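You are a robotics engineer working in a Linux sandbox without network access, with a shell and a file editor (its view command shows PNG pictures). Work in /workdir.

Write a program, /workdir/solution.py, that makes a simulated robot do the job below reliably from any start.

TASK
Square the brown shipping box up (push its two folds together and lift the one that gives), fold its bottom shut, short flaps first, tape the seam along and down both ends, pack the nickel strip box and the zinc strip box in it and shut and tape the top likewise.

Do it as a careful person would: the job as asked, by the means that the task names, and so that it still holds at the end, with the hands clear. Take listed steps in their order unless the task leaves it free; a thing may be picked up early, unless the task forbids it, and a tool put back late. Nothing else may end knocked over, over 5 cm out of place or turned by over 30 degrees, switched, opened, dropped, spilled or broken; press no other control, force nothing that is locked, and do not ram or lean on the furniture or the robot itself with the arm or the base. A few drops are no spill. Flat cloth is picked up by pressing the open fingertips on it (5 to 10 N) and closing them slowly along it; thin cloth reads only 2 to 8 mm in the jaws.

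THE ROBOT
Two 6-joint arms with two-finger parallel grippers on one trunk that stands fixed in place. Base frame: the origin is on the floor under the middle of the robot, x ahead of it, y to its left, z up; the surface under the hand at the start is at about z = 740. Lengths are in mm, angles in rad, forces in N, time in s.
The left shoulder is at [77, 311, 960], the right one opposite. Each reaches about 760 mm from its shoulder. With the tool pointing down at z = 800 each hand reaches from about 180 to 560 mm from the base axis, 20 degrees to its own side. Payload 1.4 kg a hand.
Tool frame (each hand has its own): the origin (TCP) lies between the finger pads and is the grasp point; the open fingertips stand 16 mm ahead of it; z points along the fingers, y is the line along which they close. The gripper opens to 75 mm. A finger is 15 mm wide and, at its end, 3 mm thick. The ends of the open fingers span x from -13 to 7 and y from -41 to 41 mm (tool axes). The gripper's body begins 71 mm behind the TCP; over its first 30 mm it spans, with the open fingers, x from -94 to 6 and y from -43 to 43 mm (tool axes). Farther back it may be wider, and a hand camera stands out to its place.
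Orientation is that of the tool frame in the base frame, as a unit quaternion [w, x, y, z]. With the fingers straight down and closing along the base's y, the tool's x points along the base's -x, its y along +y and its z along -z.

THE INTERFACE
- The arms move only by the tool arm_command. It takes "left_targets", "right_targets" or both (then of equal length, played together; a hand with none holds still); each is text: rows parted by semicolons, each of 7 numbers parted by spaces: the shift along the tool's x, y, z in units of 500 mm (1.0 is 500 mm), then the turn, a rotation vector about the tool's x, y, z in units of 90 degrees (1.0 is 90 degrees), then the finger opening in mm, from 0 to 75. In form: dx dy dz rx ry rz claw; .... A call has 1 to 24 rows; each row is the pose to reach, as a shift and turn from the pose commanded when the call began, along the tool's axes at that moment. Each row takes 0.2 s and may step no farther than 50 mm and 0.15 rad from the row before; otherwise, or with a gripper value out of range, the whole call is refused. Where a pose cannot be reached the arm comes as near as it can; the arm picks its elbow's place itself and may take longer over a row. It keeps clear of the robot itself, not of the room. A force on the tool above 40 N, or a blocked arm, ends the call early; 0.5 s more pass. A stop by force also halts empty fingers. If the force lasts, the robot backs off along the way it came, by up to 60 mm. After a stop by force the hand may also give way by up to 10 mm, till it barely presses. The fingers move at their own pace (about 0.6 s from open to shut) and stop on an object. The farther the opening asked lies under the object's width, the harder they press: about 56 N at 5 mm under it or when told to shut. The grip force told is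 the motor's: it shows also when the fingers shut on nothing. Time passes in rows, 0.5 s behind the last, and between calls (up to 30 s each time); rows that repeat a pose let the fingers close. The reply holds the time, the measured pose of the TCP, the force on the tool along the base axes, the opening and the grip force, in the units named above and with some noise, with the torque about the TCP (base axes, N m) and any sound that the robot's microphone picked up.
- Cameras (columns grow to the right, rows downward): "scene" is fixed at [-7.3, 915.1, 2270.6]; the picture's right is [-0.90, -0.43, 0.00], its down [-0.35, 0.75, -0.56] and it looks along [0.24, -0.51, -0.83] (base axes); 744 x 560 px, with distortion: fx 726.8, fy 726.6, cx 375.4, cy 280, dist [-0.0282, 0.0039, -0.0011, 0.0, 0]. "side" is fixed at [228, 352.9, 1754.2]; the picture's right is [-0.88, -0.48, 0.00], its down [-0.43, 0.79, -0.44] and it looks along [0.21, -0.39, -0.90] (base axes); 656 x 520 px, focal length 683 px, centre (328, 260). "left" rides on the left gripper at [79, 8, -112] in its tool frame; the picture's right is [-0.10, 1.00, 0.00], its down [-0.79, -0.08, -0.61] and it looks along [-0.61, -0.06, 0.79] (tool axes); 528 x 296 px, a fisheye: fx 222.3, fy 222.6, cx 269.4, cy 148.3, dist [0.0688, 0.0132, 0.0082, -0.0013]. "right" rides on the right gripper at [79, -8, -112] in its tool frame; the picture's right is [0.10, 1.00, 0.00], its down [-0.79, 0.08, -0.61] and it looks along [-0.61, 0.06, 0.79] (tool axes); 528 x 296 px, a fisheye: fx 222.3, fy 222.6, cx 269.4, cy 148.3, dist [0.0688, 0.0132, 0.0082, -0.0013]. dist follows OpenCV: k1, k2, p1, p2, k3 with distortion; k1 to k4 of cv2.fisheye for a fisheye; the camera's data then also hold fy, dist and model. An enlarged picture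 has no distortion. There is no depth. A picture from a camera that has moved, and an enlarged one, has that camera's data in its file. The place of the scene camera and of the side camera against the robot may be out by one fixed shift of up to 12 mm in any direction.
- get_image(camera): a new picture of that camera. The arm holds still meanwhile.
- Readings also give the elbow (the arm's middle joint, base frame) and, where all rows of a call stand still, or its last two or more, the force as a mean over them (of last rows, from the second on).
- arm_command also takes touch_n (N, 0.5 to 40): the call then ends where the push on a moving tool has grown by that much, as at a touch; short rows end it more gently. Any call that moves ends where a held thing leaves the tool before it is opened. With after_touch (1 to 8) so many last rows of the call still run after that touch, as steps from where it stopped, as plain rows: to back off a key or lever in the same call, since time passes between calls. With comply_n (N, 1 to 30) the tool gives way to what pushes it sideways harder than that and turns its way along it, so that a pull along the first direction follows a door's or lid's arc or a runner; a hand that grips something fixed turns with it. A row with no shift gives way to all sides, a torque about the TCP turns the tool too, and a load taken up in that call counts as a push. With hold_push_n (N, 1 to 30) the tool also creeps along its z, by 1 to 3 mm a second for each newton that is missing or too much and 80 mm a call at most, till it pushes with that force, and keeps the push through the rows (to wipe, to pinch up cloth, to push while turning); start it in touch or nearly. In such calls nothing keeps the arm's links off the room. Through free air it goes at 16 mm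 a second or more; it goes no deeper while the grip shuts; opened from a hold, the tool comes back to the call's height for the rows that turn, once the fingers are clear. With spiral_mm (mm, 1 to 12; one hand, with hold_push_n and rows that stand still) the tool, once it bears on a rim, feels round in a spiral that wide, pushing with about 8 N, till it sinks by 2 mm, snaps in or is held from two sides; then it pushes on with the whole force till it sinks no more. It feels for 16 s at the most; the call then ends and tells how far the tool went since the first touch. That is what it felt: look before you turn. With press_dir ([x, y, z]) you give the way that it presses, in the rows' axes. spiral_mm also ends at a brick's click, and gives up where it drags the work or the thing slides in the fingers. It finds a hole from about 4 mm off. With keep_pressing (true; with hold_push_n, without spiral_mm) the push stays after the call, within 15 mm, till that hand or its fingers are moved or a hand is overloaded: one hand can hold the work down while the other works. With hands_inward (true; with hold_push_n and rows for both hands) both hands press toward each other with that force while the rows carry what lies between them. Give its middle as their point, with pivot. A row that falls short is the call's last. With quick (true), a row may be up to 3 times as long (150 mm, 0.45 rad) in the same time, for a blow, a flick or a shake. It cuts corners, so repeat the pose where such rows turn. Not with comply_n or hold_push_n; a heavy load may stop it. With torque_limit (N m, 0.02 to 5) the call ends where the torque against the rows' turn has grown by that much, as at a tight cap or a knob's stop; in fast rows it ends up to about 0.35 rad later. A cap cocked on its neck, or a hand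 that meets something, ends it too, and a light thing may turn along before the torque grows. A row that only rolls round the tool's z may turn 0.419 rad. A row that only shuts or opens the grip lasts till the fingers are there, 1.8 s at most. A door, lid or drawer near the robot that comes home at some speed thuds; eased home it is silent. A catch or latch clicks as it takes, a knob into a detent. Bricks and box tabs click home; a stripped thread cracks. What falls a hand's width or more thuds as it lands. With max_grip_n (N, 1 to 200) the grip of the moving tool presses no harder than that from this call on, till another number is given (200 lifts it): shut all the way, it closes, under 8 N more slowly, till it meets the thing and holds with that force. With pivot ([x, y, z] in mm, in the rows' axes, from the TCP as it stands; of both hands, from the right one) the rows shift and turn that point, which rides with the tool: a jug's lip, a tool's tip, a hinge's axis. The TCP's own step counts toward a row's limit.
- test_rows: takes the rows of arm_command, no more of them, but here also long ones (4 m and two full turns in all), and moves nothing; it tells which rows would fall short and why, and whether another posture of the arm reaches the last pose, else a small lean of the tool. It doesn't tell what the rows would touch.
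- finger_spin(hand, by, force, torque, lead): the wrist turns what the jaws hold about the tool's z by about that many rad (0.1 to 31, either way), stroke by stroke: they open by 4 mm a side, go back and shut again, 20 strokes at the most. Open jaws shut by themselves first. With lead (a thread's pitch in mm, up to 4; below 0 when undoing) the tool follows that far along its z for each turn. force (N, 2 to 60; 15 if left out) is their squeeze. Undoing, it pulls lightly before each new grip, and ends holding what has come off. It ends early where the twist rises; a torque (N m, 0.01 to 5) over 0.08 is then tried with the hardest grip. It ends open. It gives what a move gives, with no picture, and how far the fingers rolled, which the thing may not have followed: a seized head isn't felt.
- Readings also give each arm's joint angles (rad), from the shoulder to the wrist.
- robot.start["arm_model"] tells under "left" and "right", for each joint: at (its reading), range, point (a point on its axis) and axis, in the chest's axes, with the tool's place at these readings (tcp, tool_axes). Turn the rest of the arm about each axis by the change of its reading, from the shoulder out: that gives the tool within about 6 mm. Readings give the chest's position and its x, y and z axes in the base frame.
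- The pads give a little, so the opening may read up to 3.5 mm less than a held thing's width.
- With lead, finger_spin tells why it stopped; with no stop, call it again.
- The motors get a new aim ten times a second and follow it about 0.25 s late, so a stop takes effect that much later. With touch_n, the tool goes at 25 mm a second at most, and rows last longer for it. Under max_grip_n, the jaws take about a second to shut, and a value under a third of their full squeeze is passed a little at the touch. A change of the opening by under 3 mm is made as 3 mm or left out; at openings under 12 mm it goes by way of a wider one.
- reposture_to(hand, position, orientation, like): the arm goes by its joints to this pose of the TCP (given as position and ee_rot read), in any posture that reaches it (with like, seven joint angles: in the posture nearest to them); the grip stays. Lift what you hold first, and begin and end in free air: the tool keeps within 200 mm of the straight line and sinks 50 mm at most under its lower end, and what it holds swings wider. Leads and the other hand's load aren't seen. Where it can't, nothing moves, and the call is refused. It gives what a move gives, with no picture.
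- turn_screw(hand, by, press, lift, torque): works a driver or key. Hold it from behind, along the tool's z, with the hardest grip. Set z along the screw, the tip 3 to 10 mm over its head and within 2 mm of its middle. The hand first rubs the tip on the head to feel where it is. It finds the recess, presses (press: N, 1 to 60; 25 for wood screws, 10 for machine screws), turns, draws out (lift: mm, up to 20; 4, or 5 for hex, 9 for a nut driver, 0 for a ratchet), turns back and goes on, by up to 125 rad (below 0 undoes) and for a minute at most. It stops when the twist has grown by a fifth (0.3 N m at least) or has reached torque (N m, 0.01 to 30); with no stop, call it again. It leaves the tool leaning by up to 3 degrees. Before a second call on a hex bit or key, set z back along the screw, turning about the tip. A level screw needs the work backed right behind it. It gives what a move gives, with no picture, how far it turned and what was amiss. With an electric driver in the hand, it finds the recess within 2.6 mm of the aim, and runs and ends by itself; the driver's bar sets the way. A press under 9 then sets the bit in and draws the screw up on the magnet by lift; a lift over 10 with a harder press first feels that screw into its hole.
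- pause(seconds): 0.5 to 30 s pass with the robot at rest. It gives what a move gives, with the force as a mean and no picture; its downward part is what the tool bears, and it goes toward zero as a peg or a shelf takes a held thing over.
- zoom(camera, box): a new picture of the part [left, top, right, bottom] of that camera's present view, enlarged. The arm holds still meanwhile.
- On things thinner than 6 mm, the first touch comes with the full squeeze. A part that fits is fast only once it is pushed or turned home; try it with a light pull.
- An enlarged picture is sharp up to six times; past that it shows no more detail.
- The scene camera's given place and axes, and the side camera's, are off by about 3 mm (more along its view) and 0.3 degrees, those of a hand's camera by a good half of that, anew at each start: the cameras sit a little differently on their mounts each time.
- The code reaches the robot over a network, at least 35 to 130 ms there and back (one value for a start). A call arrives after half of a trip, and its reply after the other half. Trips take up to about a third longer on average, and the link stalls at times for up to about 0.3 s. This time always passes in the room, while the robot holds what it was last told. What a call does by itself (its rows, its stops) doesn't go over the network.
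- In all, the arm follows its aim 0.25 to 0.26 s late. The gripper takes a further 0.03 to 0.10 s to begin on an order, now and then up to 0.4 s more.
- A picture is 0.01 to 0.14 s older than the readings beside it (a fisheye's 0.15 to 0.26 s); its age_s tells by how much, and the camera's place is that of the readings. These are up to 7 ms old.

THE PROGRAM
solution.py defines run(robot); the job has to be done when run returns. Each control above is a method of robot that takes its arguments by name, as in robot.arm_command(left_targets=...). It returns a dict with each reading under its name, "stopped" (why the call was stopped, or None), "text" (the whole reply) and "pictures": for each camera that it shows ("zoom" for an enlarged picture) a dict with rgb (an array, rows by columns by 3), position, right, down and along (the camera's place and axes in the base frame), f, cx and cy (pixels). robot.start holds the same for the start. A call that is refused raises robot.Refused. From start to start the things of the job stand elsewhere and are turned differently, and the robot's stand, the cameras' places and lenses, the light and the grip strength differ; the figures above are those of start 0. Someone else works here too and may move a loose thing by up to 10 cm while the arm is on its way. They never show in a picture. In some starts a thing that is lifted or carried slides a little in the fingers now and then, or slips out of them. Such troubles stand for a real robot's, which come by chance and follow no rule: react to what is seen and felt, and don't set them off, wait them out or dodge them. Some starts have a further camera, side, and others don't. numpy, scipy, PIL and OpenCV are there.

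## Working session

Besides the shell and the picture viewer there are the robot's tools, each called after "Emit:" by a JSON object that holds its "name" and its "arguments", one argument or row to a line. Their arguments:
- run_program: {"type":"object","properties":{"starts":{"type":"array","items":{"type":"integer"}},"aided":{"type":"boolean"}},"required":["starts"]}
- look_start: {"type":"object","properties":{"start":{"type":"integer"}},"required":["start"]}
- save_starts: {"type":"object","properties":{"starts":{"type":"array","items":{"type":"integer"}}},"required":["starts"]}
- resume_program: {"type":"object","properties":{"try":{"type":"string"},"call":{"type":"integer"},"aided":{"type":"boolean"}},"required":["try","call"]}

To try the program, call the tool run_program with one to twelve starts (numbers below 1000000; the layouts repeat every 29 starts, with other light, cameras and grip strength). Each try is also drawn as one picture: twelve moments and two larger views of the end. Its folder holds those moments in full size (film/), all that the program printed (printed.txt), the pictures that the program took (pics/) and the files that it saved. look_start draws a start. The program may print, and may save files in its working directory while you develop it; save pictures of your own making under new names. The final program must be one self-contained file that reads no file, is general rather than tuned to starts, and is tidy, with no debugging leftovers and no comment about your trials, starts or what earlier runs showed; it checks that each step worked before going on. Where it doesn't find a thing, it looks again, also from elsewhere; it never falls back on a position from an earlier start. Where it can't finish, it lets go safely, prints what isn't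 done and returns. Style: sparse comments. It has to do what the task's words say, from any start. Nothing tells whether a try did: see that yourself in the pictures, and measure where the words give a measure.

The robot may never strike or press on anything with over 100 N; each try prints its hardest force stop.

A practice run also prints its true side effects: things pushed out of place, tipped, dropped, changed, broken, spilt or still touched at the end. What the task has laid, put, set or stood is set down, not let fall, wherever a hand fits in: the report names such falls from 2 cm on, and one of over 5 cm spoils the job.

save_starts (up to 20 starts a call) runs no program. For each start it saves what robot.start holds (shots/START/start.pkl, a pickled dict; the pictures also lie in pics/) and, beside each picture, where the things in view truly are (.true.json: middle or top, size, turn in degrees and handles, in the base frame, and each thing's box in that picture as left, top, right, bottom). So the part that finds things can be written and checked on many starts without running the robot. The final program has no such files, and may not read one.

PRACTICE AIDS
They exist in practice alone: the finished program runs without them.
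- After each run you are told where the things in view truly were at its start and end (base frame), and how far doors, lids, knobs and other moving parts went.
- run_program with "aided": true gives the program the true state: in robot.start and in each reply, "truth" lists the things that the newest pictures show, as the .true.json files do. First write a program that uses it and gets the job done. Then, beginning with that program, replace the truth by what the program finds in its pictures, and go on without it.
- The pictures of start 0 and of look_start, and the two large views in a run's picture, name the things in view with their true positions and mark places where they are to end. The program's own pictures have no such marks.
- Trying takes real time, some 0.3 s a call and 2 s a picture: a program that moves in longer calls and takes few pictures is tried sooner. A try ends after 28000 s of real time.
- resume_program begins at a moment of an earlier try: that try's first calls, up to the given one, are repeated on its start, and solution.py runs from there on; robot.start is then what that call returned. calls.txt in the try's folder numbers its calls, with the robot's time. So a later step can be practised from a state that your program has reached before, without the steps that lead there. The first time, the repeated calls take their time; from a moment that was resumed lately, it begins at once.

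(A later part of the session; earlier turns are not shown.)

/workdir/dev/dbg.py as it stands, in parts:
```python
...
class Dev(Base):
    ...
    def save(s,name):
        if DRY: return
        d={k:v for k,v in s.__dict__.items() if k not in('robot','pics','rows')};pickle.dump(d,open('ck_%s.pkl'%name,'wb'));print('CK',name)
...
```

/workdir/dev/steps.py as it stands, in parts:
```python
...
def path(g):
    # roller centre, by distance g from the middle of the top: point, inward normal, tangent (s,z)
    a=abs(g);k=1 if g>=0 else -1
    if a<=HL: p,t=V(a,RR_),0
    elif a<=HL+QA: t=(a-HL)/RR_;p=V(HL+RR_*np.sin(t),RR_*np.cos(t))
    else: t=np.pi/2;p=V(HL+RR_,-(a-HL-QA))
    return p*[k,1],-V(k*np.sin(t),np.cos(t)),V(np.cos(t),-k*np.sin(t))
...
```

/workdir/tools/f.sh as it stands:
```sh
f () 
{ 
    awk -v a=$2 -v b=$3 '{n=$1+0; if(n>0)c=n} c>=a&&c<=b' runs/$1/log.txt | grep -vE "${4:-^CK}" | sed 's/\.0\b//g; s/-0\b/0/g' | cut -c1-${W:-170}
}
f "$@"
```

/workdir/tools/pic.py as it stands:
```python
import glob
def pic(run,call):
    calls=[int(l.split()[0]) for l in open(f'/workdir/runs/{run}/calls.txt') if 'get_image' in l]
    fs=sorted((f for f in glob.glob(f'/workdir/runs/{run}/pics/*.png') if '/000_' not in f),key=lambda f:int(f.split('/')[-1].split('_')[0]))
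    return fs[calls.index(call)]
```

```bash
cd /workdir; cat dev/dbg.py; python3 -c "
import sys; sys.path.insert(0,'tools')
from pic import pic
from PIL import Image
r='104_start102'
fs=[pic(r,c) for c in (568,569,570,578,580,583)]
print(fs)
ims=[Image.open(f).convert('RGB') for f in fs]
W=Image.new('RGB',(1600,900))
for i,im in enumerate(ims):
    im=im.resize((528,int(528*im.height/im.width))); W.paste(im,((i%3)*530,(i//3)*440))
W.save('view/a.png')"
```

```text
import sys,os,pickle,glob,json,time
sys.path.insert(0,'/workdir/dev')
from prog import *
import prog
np.set_printoptions(precision=2,suppress=True,linewidth=170)
def ii(v): return '('+','.join('%.0f'%a for a in np.ravel(v))+')'
def ff(v): return '('+','.join('%.1f'%a for a in np.ravel(v))+')'
def rgbof(v):
    g=1/np.maximum(np.exp(v.chroma).max(2),1)*v.light
    return np.clip(np.dstack([np.exp(v.chroma[...,1])*g,g,np.exp(v.chroma[...,0])*g])*1.25,0,255).astype(np.uint8)
def draw(v,blocks=None,colour='card',s=1,text=''):
    im=rgbof(v);im[~v.clear]=im[~v.clear]//2+np.uint8([50,0,0]);im=cv2.resize(im,None,fx=s,fy=s,interpolation=cv2.INTER_CUBIC)
    if blocks is not None:
        _,_,px,n=v.outline(blocks,9);o,sh=edge_offsets(v.depth(colour),px,n,3)
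        for p,e,k in zip(px,o,sh): cv2.circle(im,tuple(np.int32(np.clip((p+.5)*s-.5,-1e4,1e4)*8)),8,(0,255,0) if abs(e)<2 else (0,0,255) if k else (255,255,0),-1,cv2.LINE_AA,3)
    cv2.putText(im,text,(4,14),0,.5,(0,255,255));return im
def sheet(ims,cols=3,path='/workdir/view/b.png',w=528,h=296):
    ims=[cv2.resize(i,(int(i.shape[1]*h/i.shape[0]),h),interpolation=cv2.INTER_AREA) for i in ims];ims=[np.pad(i[:,:w],((0,0),(0,max(0,w-i.shape[1])),(0,0))) for i in ims]
    ims+=[ims[0]*0]*(-len(ims)%cols);cv2.imwrite(path,np.vstack([np.hstack(ims[i:i+cols]) for i in range(0,len(ims),cols)]))
def things(s):
    T={}
    for f in glob.glob('/workdir/shots/%d/pics/*.true.json'%s): T.update({t['name'].replace('brown shipping ',''):t for t in json.load(open(f))['things']})
    return T
DRY=bool(os.environ.get('DRY'))
def quiet():
    if not DRY: sys.stdout=open('log.txt','w',buffering=1)
def armstr(a):
    return '%s%s e%s g%.0f'%(a.name[0].upper(),ii(a.point(a.goal.at)),ii(a.lag()),a.gap)
def fmt(a):
    if isinstance(a,(float,np.floating)): return '%.2f'%a if abs(a)<3 else '%.1f'%a
    if isinstance(a,np.ndarray): return ff(a)
    if isinstance(a,(list,tuple)): return '['+' '.join(map(fmt,a))+']'
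    return str(a)
Base=getattr(prog,'Job',Watcher)
class Dev(Base):
    n=0;verbose=False
    def __init__(s,robot):
        s.truth={};s.took(robot.start);super().__init__(robot)
    def took(s,r):
        for t in r.get('truth',[]): s.truth[t['name'].replace('brown shipping ','')]=t
    def call(s,control,**k):
        s.n+=1;r=super().call(control,**k);s.took(r)
        if control=='arm_command' and not DRY:
            with open('dev.txt','a') as f:
                for a,part in s.rows.items():
                    n=k[a.name+'_targets'].count(';')+1
                    if r['stopped']: n=min(n,int(re.findall(r'row (\d+)',r['stopped'])[0]))
                    p,R,_=part[n-1];p1,R1=a.chain.pose(a.joints);d=norm(p-p1)
                    if d>35 or r['stopped']: print(s.n,a.name,'%.0f %.1f'%(d,deg(norm(rotvec(R@R1.T)))),ii(p-p1),ff(deg(a.chain.solve(p,R)[0]-a.joints)),ii(deg(a.joints)),'step %.0f'%norm(p-a.sent[0]),n,'STOP' if r['stopped'] and a.name in r['stopped'] else '',file=f)
        if control=='get_image': s.pics={**getattr(s,'pics',{}),**r['pictures']}
        if r.get('heard') not in(None,'','rip') or r.get('stopped'): print(s.n,'**',r.get('heard') or '',r.get('stopped') or '')
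        for k_,v in r.items():
            if 'reach' in k_:
                a=s.left if k_.startswith('left') else s.right;Q=[a.chain.solve(p,R)[0]+a.error[:6] for p,R,_ in s.rows.get(a,[])[-4:]]
                print(s.n,'** reach',a.name,str(v)[:100],[(ii(deg(q)),int(a.fold(q)),int(distance(a.body(q,22),np.array(s.obstacles['shelf'])).min())) for q in Q[-2:]])
        return r
    def send(s,rows):
        s.rows=rows;super().send(rows);s.rows={}
    def log(s,*a): print(s.n,*map(fmt,a))
    def move(s,paths,**k):
        for a,p in paths.items():
            for g in([p] if isinstance(p,Goal) else p):
                sl=a.solve(g)[1]
                if sl<-1: print('  ! slack %.0f'%sl,a.name,ii(g.p),ii(deg(a.solve(g)[0])));break
        super().move(paths,**k)
        if s.verbose: print(s.n,*[armstr(a) for a in paths])
    def save(s,name):
        if DRY: return
        d={k:v for k,v in s.__dict__.items() if k not in('robot','pics','rows')};pickle.dump(d,open('ck_%s.pkl'%name,'wb'));print('CK',name)
def restore(robot,run,name):
    j=Dev.__new__(Dev);j.__dict__=pickle.load(open(glob.glob('/workdir/runs/%s*/ck_%s.pkl'%(run,name))[0],'rb'));j.robot=robot
    j.__dict__.setdefault('aimed',None);j.__dict__.setdefault('inside',{});j.__dict__.setdefault('tried',Counter())
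    if DRY: robot.attach(j)
    return j
def tbox(s):
    T=s.truth;g=lambda n:('%.0f'%T['box '+n]['now']) if 'box '+n in T and 'now' in T['box '+n] else '-'
    b=T.get('box',{})
    return 'T front%s yaw %s tilt %s shear %s B %s T %s'%(ii(b.get('centre',[])),b.get('yaw'),b.get('tilt'),g('left wall'),'/'.join(g(k+' bottom flap') for k in('left','right','front','back')),'/'.join(g(k+' top flap') for k in('left','right','front','back')))
class Stop(Exception): pass
def _fb(s):
    if s.n>getattr(s,'n0',-1): s.save('%d'%s.n)
    try: return Base.find_box(s)
    finally: print('    ',tbox(s))
def _fit(s,up,x,views):
    f=Base.fit_box(s,up,x,views)
    if not DRY and f.score>getattr(s,'bestfit',{}).get(s.n,0):
        s.bestfit={s.n:f.score};sheet([draw(v,f.blocks,text='%d %.2f'%(s.n,f.score)) for v in views],3,'fit_%04d.jpg'%s.n)
    return f
def _ns(s,x):
    st=Base.next_step(s,x)
    if st and UNTIL and (st[0].__name__+' '+s.up).startswith(UNTIL[0]): raise Stop
    return st
UNTIL=[]
Dev.find_box=_fb;Dev.fit_box=_fit;Dev.next_step=_ns
def trueroller(s):
    from scipy.optimize import least_squares
    g=s.truth['red tape gun'];C=vec(*g['centre']);H=vec(*g['handles'][0])-C;G0=s.right.pose()[1]@s.right.grip.R.T
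    def res(w):
        G=rot(w)@G0;y=rad(g['yaw'])
        return np.r_[G@vec(-94,-17,0)-H,100*(G[2,2]-cos(g['tilt'])),100*(G[1,0]*np.cos(y)-G[0,0]*np.sin(y)),2*w]
    w=least_squares(res,np.zeros(3)).x;G=rot(w)@G0
    return C+G@vec(141.5,-50.5,0),G,deg(G0.T@w)
def trueclosed(s):
    t=s.truth['box'];u=Rz(t['yaw'])@X;v=np.cross(Z,u);c=vec(*t['centre'])
    k=np.sign(v@(vec(*s.truth['box back wall']['centre'])-c));c=c+72*k*v;return vec(c[0],c[1],wrap(t['yaw'],180))

def go(robot,run=None,ck=None,until=None):
    quiet();j=restore(robot,run,ck) if run else Dev(robot);UNTIL[:]=[until] if until else [];j.n0=j.n
    try:
        if not run: j.attempt(j.survey);j.plan_sites();print({k:ii(v) for k,v in j.sites.items()})
        j.work();j.attempt(j.return_gun);j.park();print('DONE',tbox(j));ends(j)
    except Stop: print('STOPPED')
    except Trouble as e: print('FAILED',e,tbox(j));j.save('fail');j.let_go()
    except Exception:
        import traceback;print('FAILED CRASH',traceback.format_exc()[-900:]);j.save('fail')
    return j
def _probe(s,height):
    if 'box' not in s.truth: return ''
    P,G,w=trueroller(s);b=trueclosed(s);x=s.places['box'];t=to_local(b,P,height);r=to_local(x,s.right.point(roller_in(s.right.grip)),height)-getattr(s,'offset',0);r0=to_local(x,s.right.point(roller_in(s.grasp)),height)
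    return 'true%s err%s raw%s box%s seen %.1f %s sight %.1f %d'%(ii(t),ii(r-t),ii(r0-t),ii(b-x[:3]),s.seen[0],ii(s.seen[1][[0,2,4,5]]),*s.sight[:2])
Dev.probe=_probe
def _trace(s,i,way,y,press,pull,height,rip):
    s.tr=(s.tr if i%6 else [])+['%.0f/%.0f'%(way,y)]
    if i%6==5: print(s.n,*s.tr,'P%d/%.1f'%(press,pull),s.probe(height))
Dev.trace=_trace
def _wg(s,*a,**k):
    try: Base.watch_grip(s,*a,**k)
    except Trouble:
        if 'red tape gun' in s.truth and holds(s.right,'gun'): print('  grip',s.seen[0],ff(s.seen[1]),'true roller err',ii(s.right.point(roller_in(s.grasp))-trueroller(s)[0]),ii(s.right.point(roller_in(s.right.grip))-trueroller(s)[0]))
        raise
Dev.watch_grip=_wg
def _wb(s):
    Base.watch_box(s)
    try:
        pics={k:{**p,'rgb':cv2.imencode('.png',p['rgb'])[1]} for k,p in s.pics.items() if k in('right','scene')}
        d={k:v for k,v in s.__dict__.items() if k not in('robot','pics','rows')};pickle.dump((d,pics),open('w_%04d.pkl'%s.n,'wb'))
    except Exception as e: print('dump',e)
#Dev.watch_box=_wb

def ends(j):
    x=lengthwise(j.places['box']);ims=[]
    for arm,tgt,offs in ((j.left,(-103,0,-45),[(-120,60,170),(-120,120,150),(-140,160,120)]),(j.left,(103,0,-45),[(60,190,150),(80,160,190),(50,200,110)]),(j.right,(0,0,0),[(-60,120,260)])):
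        try:
            t=from_local(x,vec(*tgt),RIM['top']);v=j.gaze(arm,t,[Rz(x[2]*arm.side)@vec(*o) for o in offs]);im=rgbof(v)
            if tgt[0]:
                k=np.sign(tgt[0]);src=v.project(np.array([from_local(x,vec(103.5*k,-k*y,z),TABLE) for z in range(110,-15,-1) for y in range(-80,80)])).reshape(125,160,2).astype(np.float32)
                im=cv2.resize(cv2.remap(im,src[...,0],src[...,1],cv2.INTER_LINEAR),None,fx=1.3,fy=1.3)
            else:
                src=v.project(np.array([from_local(x,vec(a,y,0),RIM['top']) for y in range(80,-80,-1) for a in range(-115,115)])).reshape(160,230,2).astype(np.float32)
                im=cv2.remap(im,src[...,0],src[...,1],cv2.INTER_LINEAR)
            ims.append(im[:160]);j.park(arm)
        except Trouble as e: print('ends',e)
    cv2.imwrite('ends.png',np.hstack(ims))
['/workdir/runs/104_start102/pics/602_left.png', '/workdir/runs/104_start102/pics/603_right.png', '/workdir/runs/104_start102/pics/604_scene.png', '/workdir/runs/104_start102/pics/613_left.png', '/workdir/runs/104_start102/pics/615_right.png', '/workdir/runs/104_start102/pics/618_scene.png']
```

View /workdir/view/a.png

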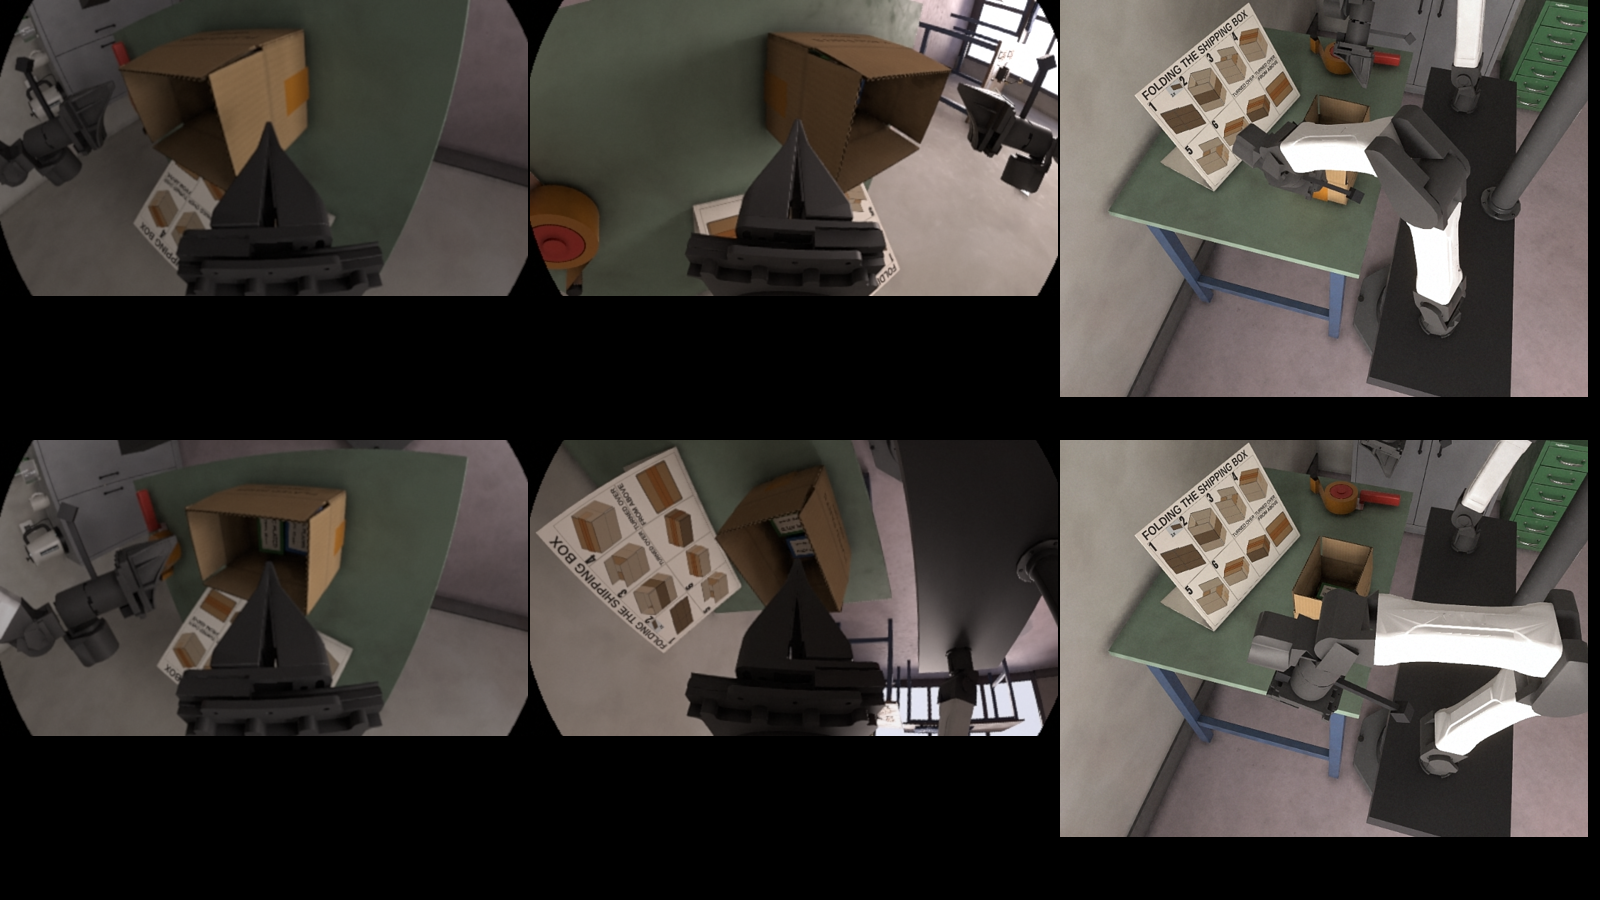

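```bash
cd /workdir; grep -E "zinc|stow" runs/104_start102/log.txt | head -20; echo; grep -E "STEP fold_short|STEP shift|T front" runs/104_start96/log.txt | sed -n '1,30p' | cut -c1-120; echo; for d in runs/10[0-4]_*; do grep -B3 "STEP fold_short" $d/log.txt | grep "T front" | sed -E 's/.* B //' | tr '\n' '|'; echo " $d"; done | head -40
```

```text
42 zinc (426.8,138.9,84.1) 0.25 40
52 zinc (431.1,140.0,79.9) 0.24 31
52 zinc (440.7,127.8,42.5) 0.98 123
52 take zinc [0 0 0 0] 68.3
54 zinc (442.3,126.5,41.8) 0.93 70
55 at zinc (-1.5,1.6,-0.1)
57 stow zinc (560.0,135.0,90.0) 0 [15.1 42.1 25.0]
73 stow nickel (335.0,135.0,0.0) 0 [45.3 134.0 49.0]
101 zinc (558.5,134.3,90.1) 1.00 126
101 take zinc [0 -10 0 0] 39.6
103 zinc (559.8,135.2,90.3) 0.78 66
104 at zinc (0.3,0.7,1.4)
106 stow zinc (260.0,35.0,90.0) -10 [11.0 9.0 14.0]
445 contents zinc 0
475 contents zinc 0
475 pack zinc [(7.9,17.5,32.5,40.6,118.5,124.9,118.0,118.0) 39.5] (-0.0,1.0,0.0)
478 zinc (258.3,37.7,89.2) 0.98 135
481 zinc (258.8,38.0,89.3) 0.98 129
481 take zinc [180 10 0 -10] 19.4
483 zinc (256.2,39.0,89.2) 0.96 73

     T front(442,-98,742) yaw -95.0 tilt 0 shear 2 B 0/-0/0/0 T 0/-0/0/0
     T front(412,-29,742) yaw -96.0 tilt 0 shear 2 B 0/0/0/0 T 0/0/0/0
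     T front(411,-27,742) yaw -100.0 tilt 0 shear 2 B 0/0/0/0 T 0/0/0/0
     T front(413,-28,742) yaw -102.0 tilt 0 shear 2 B 0/0/0/0 T 0/0/0/0
     T front(406,-50,742) yaw -99.0 tilt 0 shear 90 B 0/0/0/0 T 0/0/0/0
     T front(278,-75,856) yaw -102.0 tilt 90 shear 86 B 0/0/0/-1 T 0/0/1/-0
189 STEP fold_short bottom
     T front(282,-83,856) yaw -101.0 tilt 90 shear 88 B 86/86/-0/-1 T 0/0/-0/2
207 STEP fold_short bottom
     T front(285,-86,856) yaw -100.0 tilt 90 shear 88 B 86/86/-0/-1 T 0/0/-1/2
225 STEP fold_short bottom
     T front(286,-87,856) yaw -100.0 tilt 90 shear 88 B 86/86/-0/-1 T 0/0/-0/2
243 STEP shift_box bottom
     T front(409,-116,856) yaw 178.0 tilt 90 shear 88 B 86/86/-1/-1 T 0/0/-0/1
259 STEP shift_box bottom
     T front(425,-113,856) yaw 172.0 tilt 90 shear 88 B 86/86/-1/-1 T 0/0/1/-1
     T front(427,-104,856) yaw 174.0 tilt 90 shear 89 B 90/90/90/90 T 0/0/1/-1
     T front(361,-18,787) yaw 1.0 tilt 90 shear 89 B 90/90/90/90 T 0/0/1/-1
     T front(361,-18,787) yaw 1.0 tilt 90 shear 89 B 90/90/90/90 T 0/0/1/-1
     T front(361,-18,787) yaw 1.0 tilt 90 shear 89 B 90/90/90/90 T 0/0/-1/-1
     T front(361,-18,787) yaw 1.0 tilt 90 shear 89 B 90/90/90/90 T 0/0/-1/-1
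     T front(361,-18,787) yaw 1.0 tilt 90 shear 89 B 90/90/90/90 T 0/0/-1/-1
603 STEP shift_box top
     T front(295,82,787) yaw 87.0 tilt 90 shear 89 B 90/90/90/90 T 0/0/-1/-1
619 STEP fold_short top
     T front(295,82,787) yaw 87.0 tilt 90 shear 89 B 90/90/90/90 T 78/78/-1/-1
637 STEP shift_box top
     T front(428,-55,787) yaw 10.0 tilt 90 shear 89 B 90/90/90/90 T 78/78/-1/-1
653 STEP shift_box top
     T front(429,-52,787) yaw 5.0 tilt 90 shear 89 B 90/90/90/90 T 78/78/-1/0

 runs/100_start80
 runs/101_start68
 runs/102_start68
1/0/0/0 T 1/0/1/0|90/90/90/90 T 1/0/0/-0|90/90/90/90 T 78/78/0/-0| runs/103_start102
1/0/0/-0 T 0/0/1/-0| runs/103_start105
0/0/0/1 T 0/0/1/-0|90/90/90/90 T 0/0/-0/0| runs/103_start106
0/0/0/0 T 0/0/1/-0|90/90/90/90 T 0/0/1/-0|90/90/90/90 T 78/78/1/-0|90/90/90/90 T 78/78/1/-0|90/90/90/90 T 78/78/1/-0|90/90/90/90 T 78/78/1/-0|90/90/90/90 T 78/78/1/-0|90/90/90/90 T 78/78/0/-0|90/90/90/90 T 78/86/0/-0|90/90/90/90 T 78/86/0/-0|90/90/90/90 T 78/87/0/-0| runs/103_start65
1/0/0/-0 T 0/0/1/0|86/86/0/-0 T 0/0/0/2|86/86/0/-0 T 0/0/-0/2|88/92/0/-0 T 0/0/0/2|88/91/0/-0 T 0/0/0/2|90/90/90/90 T 0/0/-1/-0| runs/103_start68
0/0/0/0 T 0/0/1/-0|86/86/0/0 T 0/0/0/1|86/87/0/0 T 0/0/0/2|86/87/0/0 T 0/0/0/2|86/87/0/0 T 0/0/0/2|86/87/0/0 T 0/0/0/2|86/87/0/0 T 0/0/0/2|86/87/0/0 T 0/0/0/2|86/87/0/0 T 0/0/0/1|86/87/0/0 T 0/0/0/2| runs/103_start72
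1/0/0/-1 T 0/0/1/-0|85/86/-0/-1 T 0/0/0/2|85/87/-0/-1 T 0/0/0/2|86/87/-0/-1 T 0/0/0/2|86/87/-0/-0 T 0/0/0/2|86/87/-0/-0 T 0/0/-0/2|86/87/-0/-0 T 0/0/0/2|90/90/90/90 T 0/0/-1/-1| runs/103_start88
1/0/0/0 T 0/0/1/-0| runs/103_start89
0/-0/0/2 T 0/-0/1/0|86/85/0/1 T 0/-0/0/1|86/87/0/1 T 0/-0/0/2|90/90/90/90 T 0/-0/-1/-0| runs/103_start90
1/0/0/-0 T 0/0/1/-0| runs/103_start91
1/0/0/0 T 0/0/1/-0|90/90/90/90 T 0/0/-1/-2| runs/103_start92
0/0/0/-0 T 0/0/1/-0|90/90/90/90 T 0/0/-1/-1| runs/103_start95
1/0/0/0 T 0/0/1/0|90/90/90/90 T 1/0/6/-0|90/90/90/90 T 1/1/7/-0|90/90/90/90 T 1/1/7/-0|90/90/90/90 T 1/2/7/-0| runs/104_start102
0/0/0/-0 T 0/0/1/-0|90/90/90/90 T 0/0/0/-1| runs/104_start105
1/0/0/1 T 0/0/1/-0|90/90/90/90 T 0/0/-0/0| runs/104_start106
-0/0/0/1 T 0/0/1/0|90/90/90/90 T 0/0/1/-0| runs/104_start65
1/0/0/-0 T 1/-0/1/0|90/90/90/90 T 1/-0/-1/-1| runs/104_start68
0/0/0/-0 T 0/0/1/-0|90/90/90/90 T 0/0/-0/-0| runs/104_start72
1/0/0/-1 T 0/0/1/-0|90/90/90/90 T 0/0/-1/-1| runs/104_start88
1/0/0/0 T 0/0/1/-0|90/90/90/90 T 1/0/-0/-0| runs/104_start89
1/0/0/-0 T 1/0/1/-0|90/90/90/90 T 1/0/-0/-1| runs/104_start91
1/0/0/0 T 0/-0/1/-0|90/90/90/90 T 0/0/-1/-2| runs/104_start92
0/0/0/0 T 0/0/1/-0|90/90/90/90 T 0/0/-0/-0| runs/104_start93
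0/0/0/-1 T 0/0/1/-0|86/86/-0/-1 T 0/0/-0/2|86/86/-0/-1 T 0/0/-1/2|90/90/90/90 T 0/0/-1/-1| runs/104_start96grep: runs/100_start80/log.txt: No such file or directory
grep: runs/101_start68/log.txt: No such file or directory
```

```bash
cd /workdir; cat src/g_plan.py; W=150 tools/f.sh 104_start65 40 260 '^CK|^[0-9]+ box|nickel|zinc' | head -70
```

```text
# ---------------------------------------------------------------- choosing where to work

MOVABLE = ("arm", "box", *STRIPS)


def lengthwise(x):
    """The same place, with x along the long walls and away from the robot."""
    return vec(x[0], x[1], wrap(x[2], 180))


def crosswise(x):
    """The same place, with x along the short walls and away from the robot."""
    return vec(x[0], x[1], wrap(x[2] - 90, 180))


def sweep(start, end, pivot=(0, 0), count=6):
    """Places from one to another, turning about a pivot; the shift is done before the turn is."""
    a, b = (x[:2] + Rz(x[2])[:2, :2] @ pivot for x in (start, end))
    turns = np.linspace(start[2], end[2], count + 1)
    return [vec(*(a + (b - a) * min(1, 1.5 * i / count) - Rz(turn)[:2, :2] @ pivot), turn) for i, turn in enumerate(turns)]


class Planner(Watcher):
    def room(self, blocks, ignore=MOVABLE):
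        others = [b for name, b in self.obstacles.items() if name not in ("table", *ignore)]
        return distance(corners(blocks), np.vstack(others)).min()

    def support(self, x, half):
        """How far a rectangle at this place keeps inside the table's edges."""
        points = corners(on_table([block((0, 0, 0), (*half, 0))], x))[:, :2]
        return np.r_[points.min(0) - self.bounds[0], self.bounds[1] - points.max(0)].min()

    def short_flap_margins(self, x, end):
        frame, poses = crosswise(x), ((95, -35), (60, 30), (52, 130, 0, 22))
        return [self.room(box_shape(*stands(end, x))) - 15, self.support(x, (102, 72)) + 5,
                *(self.margins(arm, framed(frame, [on_short(arm.side, *p) for p in poses], RIM[end]), MOVABLE) for arm in self.both)]

    def squaring_margins(self, x):
        flat, end = x[:3], vec(x[3], x[4], x[2])
        return [self.room(box_shape("side", flat)) - 10, self.support(flat, (70, 130)), 45 - abs(x[2]), 90 - norm(end - flat) / 2,
                self.support(flat + (0, 200, 0), (1, 1)) + 30,
                self.margins(self.left, framed(flat, [backstop(3), backstop(50)]), ("table", *MOVABLE)),
                self.margins(self.right, framed(flat, [lifter(-251, 3), on_fold(90), on_fold(138)]), ("table", *MOVABLE)),
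                self.margins(self.right, framed(flat, HOOKING[:3]) + raising(flat, end)[::3], MOVABLE),
                *self.short_flap_margins(end + (0, 0, 90), "bottom")]

    def sealing_margins(self, x, end):
        """x: the box's place and the hand's lean on the gun."""
        grip = on_handle(x[3])
        rolling = [taping(grip, FIRST, 8), taping(grip, -CORNER, 15), taping(grip, -95, 13), taping(grip, CORNER + 10, 8),
                   *(taping(grip, way, 0, steer) for way in (90, LAST) for steer in (-2, 2))]
        margins = [self.support(x, (102, 72)) + (5 if end == "bottom" else 35), 45 - abs(x[3] - 20) * 1.3, (38 - x[3]) * 4,
                   self.margins(self.right, framed(x, rolling, RIM[end]), ("table", "gun", *MOVABLE), in_hand(GUN, grip)),
                   self.margins(self.left, framed(x, [holding(-70, -9, 50), holding(-70, -9, 0), holding(0, 50, 0)], RIM[end]), MOVABLE)]
        for arm in self.both:
            goals = [on_long(arm.side, 95, -35), on_long(arm.side, 50, 90)]
            goals += [pinching(arm.side, -8, z, 80) for z in (-82, 35)] if end == "bottom" else []
            margins.append(self.margins(arm, framed(x, goals, RIM[end]), MOVABLE))
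        return margins

    def gun_margins(self, x, lean):
        goal = framed(x, on_handle(lean))
        goals = [goal.but(shift) for shift in (0, -35 * goal.R[:, 2], -75 * goal.R[:, 2], 60 * Z, 120 * Z)]
        return self.margins(self.right, goals, ("table", "gun", *MOVABLE))

    def plan_sites(self):
        near = max(self.bounds[0, 0] + 95, 365)
        x = optimum([(near, y, 0, near - 15, y / 2 - 50) for y in range(-180, 121, 30)], (15, 20, 8, 15, 20), self.squaring_margins)
        self.sites = {"flat": x[:3], "bottom flaps": vec(x[3], x[4], x[2] + 90)}
        self.sites["top flaps"] = optimum([(near - 15, y, 90) for y in range(-120, 81, 40)], (15, 20, 8),
                                          lambda x: self.short_flap_margins(x, "top") + [60 - abs(x[2] - 90) * 2])
        far = min(self.leaflet[0] - 165, 430)
        for end in RIM:
            options = [(far, y, turn, 24 - turn / 2) for y, turn in ((-180, 0), (-140, 0), (-120, 10), (-90, 15), (-60, 20), (0, 20), (60, 23))]
            self.sites[end] = optimum(options, (-15, 20, 6, 6), partial(self.sealing_margins, end=end))
        self.sites["landing"] = vec(max(self.bounds[0, 0] + 125, 385), self.sites["bottom"][1] / 2, 0)

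    def work_area(self):
        """Everything that the box and the hands near the table will pass over."""
        flat = self.sites["flat"]
        area = [on_table([block((0, -70, 0), (116, 172, 60))], x) for x in sweep(self.places["box"][:3], flat, (0, -70))]
        area.append(on_table([block((45, 150, 0), (60, 50, 60))], flat))
        return np.vstack(area + [on_table(disc((0, 0, 0), 130, 60), x) for x in map(self.sites.get, ("bottom flaps", "bottom", "landing"))])


42 calibration (412.2,-130.7,16.7) 0.99 2.66
42 gun (562.4,-449.7,1.9) 0.97 963
{'flat': '(408,-60,-13)', 'bottom flaps': '(389,-135,77)', 'top flaps': '(400,-83,87)', 'bottom': '(413,-192,-8,29)', 'top': '(455,-174,-3,21)', 'land
     T front(410,-128,742) yaw -73 tilt 0 shear 2 B 0/0/0/0 T 0/-/0/0
49 site flat (408.1,-59.7,-13.2) -37.7 17.3
49 STEP drag side
58 **  stopped in row 6 (left hand): the held thing left the tool; the commanded pose is now the measured one
58 retry a move was stopped: stopped in row 6 (left hand): the held thing left the tool; the commanded pose is now the measured one
72 down (-2,1.8,4.1) (0.5,0,0)
90 down (0.2,1.2,11.2) (0.2,0,0)
94 drag [[0 15 15] [0 15 0]] [35 35]
99 confirm (0.2,0.4,0.1) 0.99 [[105 105] [66 66] [98 100]]
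102 dragged (2.3,-1.1,2.4) (8.2,3.3,7.9) (0,0.2,-4) (0.8,0.3,-4)
     T front(413,-69,742) yaw -100 tilt 0 shear 2 B 0/0/0/0 T 0/0/0/0
110 site flat (408.1,-59.7,-13.2) 15.8 17.3
110 STEP open_box side
115 confirm (-1.9,-1.2,0.1) 0.96 [[71 72] [68 73] [25 25]]
117 fold 4.4 -221.8 (-8.6,97.9,-1.1)
121   lags (-9.2,-2.5,-3.7) (-2.1,3.6,5.9)
122   lags (-8.9,-4.1,-3.2) (-3.7,9.5,4.7)
123   lags (-9.9,-9,-1.2) (-4.6,13.1,6.2)
124   lags (-8.4,-2.4,-3.6) (0.7,-5.7,-1.4)
125   lags (-8.3,-2.3,-3.7) (2.2,-26.4,-8.9)
126   lags (-8,-1.6,-3.6) (6.4,-54.9,-16.5)
127 TROUBLE the fold does not give
     T front(414,-56,742) yaw -96 tilt 0 shear 2 B 0/0/0/0 T 0/1/0/0
136 site flat (416.3,-69.4,-10.2) 10.8 15.8
136 STEP open_box side
141 confirm (-1.7,0.3,0) 0.97 [[72 73] [69 74] [33 33]]
143 fold 5 -221.2 (-10.1,97.6,0.5)
147   lags (-11.2,-1.9,-3.3) (-1.5,3.3,6)
148   lags (-10.2,-2.9,-3.2) (-4.5,9.3,2.4)
149   lags (-11.1,-7.5,-1.1) (-5.3,12.9,3.6)
150   lags (-10.9,-1.8,-3.6) (-2.5,-5.7,-1.2)
151   lags (-10.1,-1.1,-3.6) (0.1,-27.1,-9.2)
152   lags (-9.8,0.7,-3.4) (3.9,-55.7,-18.2)
153 TROUBLE the fold does not give
     T front(415,-43,742) yaw -92 tilt 0 shear 2 B 0/0/0/0 T 0/0/0/0
162 site flat (416.8,-57.1,-5.9) 4.7 10.8
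162 STEP open_box side
175 down (-4.6,0.5,5.2) (0.2,0.3,0)
202 down (-4,1,10) (0.6,0.1,0)
211 confirm (-1.9,0.9,0.1) 0.98 [[71 71] [71 74] [42 42]]
213 fold 5.6 -221.6 (-9.6,98.1,0.7)
217   lags (-10.5,-1.2,-3.6) (0.7,3.9,6.4)
218   lags (-10,-2.6,-3) (-5.1,9.4,2.5)
219   lags (-10.8,-7.1,-1.3) (-6.1,13.4,4)
220   lags (-9.8,-1.2,-3.9) (-3.3,-5.9,-2.6)
221   lags (-9.8,-1.2,-3.9) (0.8,-27,-10.1)
222   lags (-9.3,0.5,-3.9) (5.3,-55.4,-16)
223 TROUBLE the fold does not give
     T front(413,-36,742) yaw -86 tilt 0 shear 2 B 0/0/1/0 T 0/0/0/0
232 site flat (418.3,-44.7,-2.2) -5.1 4.7
232 STEP open_box side
237 confirm (-2,-1.3,0.1) 0.96 [[70 71] [68 74] [59 60]]
239 fold 6.3 -218.3 (-10.8,97.2,0.8)
243   lags (-11.3,2.3,-3.6) (0.5,3.1,6.7)
244   lags (-11.5,1.1,-3.3) (-1.9,3.8,0.3)
245   lags (-11.9,-2.6,-1.4) (-2.8,7.6,1.4)
246   lags (-11.2,1.9,-3.7) (-2.4,-11.1,-6.4)
247   lags (-10.7,2.6,-3.7) (1,-31.9,-7.1)
248   lags (-10.7,2.6,-3.7) (11.4,-60.9,-12.8)
249 TROUBLE the fold does not give
     T front(411,-22,742) yaw -83 tilt 0 shear 2 B 0/1/0/0 T 0/0/0/0
258 site flat (416.2,-37.2,3.2) -11.8 -5.1
258 STEP open_box side
```

```bash
cd /workdir; for d in runs/104_* runs/103_*; do awk -v d=$d '/ fold [-0-9]/{if(s)print d,s; s="f"$3"/"$4} /  lags/{gsub(/[()]/,"",$3);gsub(/[()]/,"",$4);split($3,a,",");split($4,b,",");s=s sprintf(" [%d|%d,%d]",a[2],b[2],b[3])} /does not give/{s=s" NO"} END{print d,s}' $d/log.txt; done | sed 's#runs/##; s/start//'; grep -E "^(189|207|225|243) box" runs/104_start96/log.txt
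```

```text
104_102 f3.00/-221.9 [-3|0,3] [-4|1,-1] [-9|5,3] [-2|-5,0] [-1|-16,-2] [0|-27,5] [0|0,24] [0|10,25]
104_105 f1.76/-225.4 [0|3,2] [0|5,-2] [-5|10,2] [-1|-8,-6] [0|-29,-12] [0|-34,-4] [0|-17,17] [0|2,24]
104_106 f2.45/-221.9 [0|0,2] [-1|1,-1] [-5|7,4] [0|-5,0] [0|-17,-2] [0|-23,9] [0|-4,24] [0|3,26]
104_65 f4.4/-221.8 [-2|3,5] [-4|9,4] [-9|13,6] [-2|-5,-1] [-2|-26,-8] [-1|-54,-16] NO
104_65 f5.0/-221.2 [-1|3,6] [-2|9,2] [-7|12,3] [-1|-5,-1] [-1|-27,-9] [0|-55,-18] NO
104_65 f5.6/-221.6 [-1|3,6] [-2|9,2] [-7|13,4] [-1|-5,-2] [-1|-27,-10] [0|-55,-16] NO
104_65 f6.3/-218.3 [2|3,6] [1|3,0] [-2|7,1] [1|-11,-6] [2|-31,-7] [2|-60,-12] NO
104_65 f11.2/-216.8 [1|7,8] [1|8,1] [-2|12,3] [2|-5,-3] [3|-26,-9] [3|-29,3] [2|-5,29] [2|13,34]
104_68 f2.17/-222.3 [-1|3,4] [-3|7,1] [-7|11,3] [-1|-7,-2] [-1|-29,-13] [0|-58,-25] NO
104_68 f2.73/-222.0 [-1|3,3] [-2|7,1] [-7|11,3] [-1|-7,-3] [-1|-29,-15] [0|-58,-26] NO
104_68 f2.33/-222.9 [-1|2,3] [-2|3,0] [-6|7,1] [-1|-11,-7] [-1|-33,-16] [0|-62,-28] NO
104_68 f3.00/-221.7 [-1|0,2] [-1|1,-5] [-6|5,-1] [0|-11,-7] [0|-24,-11] [0|-28,5] [0|-3,23] [0|7,25]
104_72 f4.8/-219.7 [-1|0,4] [-1|1,-2] [-5|6,3] [-1|-8,-4] [-1|-20,-5] [0|-28,6] [0|1,25] [0|7,25]
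104_88 f1.55/-220.1 [0|1,1] [0|2,-2] [-3|8,4] [0|-7,-3] [0|-22,-7] [0|-26,8] [0|-1,26] [0|8,26]
104_89 f3.5/-222.5 [-1|0,3] [-2|2,0] [-7|7,2] [-1|-5,-1] [0|-18,-4] [0|-25,7] [-1|-1,25] [-1|8,25]
104_91 f2.33/-221.8 [0|0,3] [-1|1,-1] [-5|7,2] [0|-6,-2] [0|-20,-6] [0|-30,4] [0|-4,25] [0|6,26]
104_92 f3.3/-221.3 [-1|0,3] [-2|2,-3] [-7|7,1] [0|-6,-3] [0|-19,-5] [0|-26,6] [0|1,24] [0|9,24]
104_93 f1.98/-223.9 [-2|0,2] [-3|1,0] [-7|7,4] [-1|-6,-3] [-1|-19,-5] [-1|-26,5] [-1|0,24] [-1|7,24]
104_96 f2.72/-230.6 [-8|0,3] [-8|1,-1] [-13|7,2] [-7|-10,-6] [-7|-29,-16] [-5|-39,-9] [-4|-20,15] [-4|7,24]
103_102 f3.0/-221.3 [-2|0,3] [-2|1,0] [-8|6,4] [-1|-4,1] [-1|-17,-2] [0|-27,5] [0|0,25] [0|9,25]
103_105 f1.94/-220.9 [0|1,2] [0|2,-1] [-4|9,6] [0|-4,1] [0|-19,-5] [0|-27,5] [1|-3,24] [1|7,24]
103_106 f2.35/-222.0 [1|2,2] [0|4,1] [-2|10,4] [1|-8,-1] [1|-18,-5] [1|-23,8] [1|-4,23] [1|5,26]
103_65 f4.8/-221.6 [-2|0,4] [-3|1,-1] [-8|7,5] [-2|-10,-3] [-1|-22,-9] [-1|-26,7] [-1|-3,25] [-1|6,26]
103_68 f2.73/-220.7 [0|8,6] [0|8,3] [-5|13,5] [0|-5,-2] [0|-27,-13] [0|-36,-7] [0|-17,19] [0|8,30]
103_72 f4.2/-220.6 [-1|0,4] [-1|1,-2] [-5|6,2] [0|-6,-2] [0|-19,-5] [0|-26,6] [0|0,24] [0|7,25]
103_88 f1.60/-221.1 [0|2,1] [0|2,-2] [-3|9,3] [0|-7,-3] [0|-22,-7] [0|-27,6] [0|-2,25] [0|8,26]
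103_89 f3.5/-219.4 [0|0,3] [0|1,-1] [-5|7,2] [1|-6,0] [1|-19,-3] [1|-26,7] [1|-1,25] [0|8,26]
103_90 f1.84/-220.3 [-1|0,1] [-1|1,-4] [-6|6,-1] [0|-10,-4] [0|-21,-9] [0|-27,5] [0|1,24] [0|7,22]
103_91 f2.81/-222.5 [-1|0,3] [-2|1,-1] [-5|7,1] [-1|-6,-1] [-1|-20,-4] [0|-29,5] [0|-2,26] [-1|7,26]
103_92 f3.4/-221.2 [-1|0,3] [-1|1,-3] [-7|6,0] [0|-6,-4] [0|-18,-4] [0|-26,5] [0|0,24] [0|8,24]
103_95 f2.39/-220.7 [0|1,2] [0|3,0] [-4|10,5] [0|-5,-1] [0|-18,-5] [0|-27,4] [0|-6,23] [0|5,24]
189 box bottom (349.4,-96.0,77.3,86.5,-0.3,0.0,0.1,0.3) 0.84 235
189 box side (408.1,-51.7,-13.2,91.7) 0.31 89
207 box bottom (356.3,-99.6,78.4,88.8,-1.2,77.0,-1.1,77.7) 0.91 279
207 box bottom (356.2,-99.5,78.4,88.8,-1.9,77.0,-1.2,28.7) 0.95 277
207 box bottom (355.8,-98.9,78.4,88.7,-1.4,0.0,0.4,77.4) 0.86 261
207 box bottom (355.8,-98.8,78.5,88.7,-1.9,0.0,-0.2,28.6) 0.88 255
225 box bottom (360.3,-101.7,79.2,88.5,-1.0,76.8,-1.1,77.6) 0.91 280
225 box bottom (360.2,-101.5,79.2,88.5,-1.3,76.8,-1.2,28.8) 0.96 279
225 box bottom (359.8,-101.1,79.3,88.4,-1.0,0.0,0.4,77.7) 0.84 261
225 box bottom (359.8,-100.9,79.3,88.4,-1.5,0.0,-0.2,28.6) 0.89 261
243 box bottom (360.7,-102.5,79.6,88.6,-0.2,76.9,-1.3,77.5) 0.90 280
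243 box bottom (360.7,-102.4,79.6,88.6,-0.9,76.9,-1.3,29.3) 0.93 274
243 box bottom (360.4,-102.1,79.6,88.5,-0.6,0.0,-0.2,77.5) 0.83 260
243 box bottom (360.3,-102.0,79.7,88.5,-1.3,0.0,-0.3,29.0) 0.86 254
```

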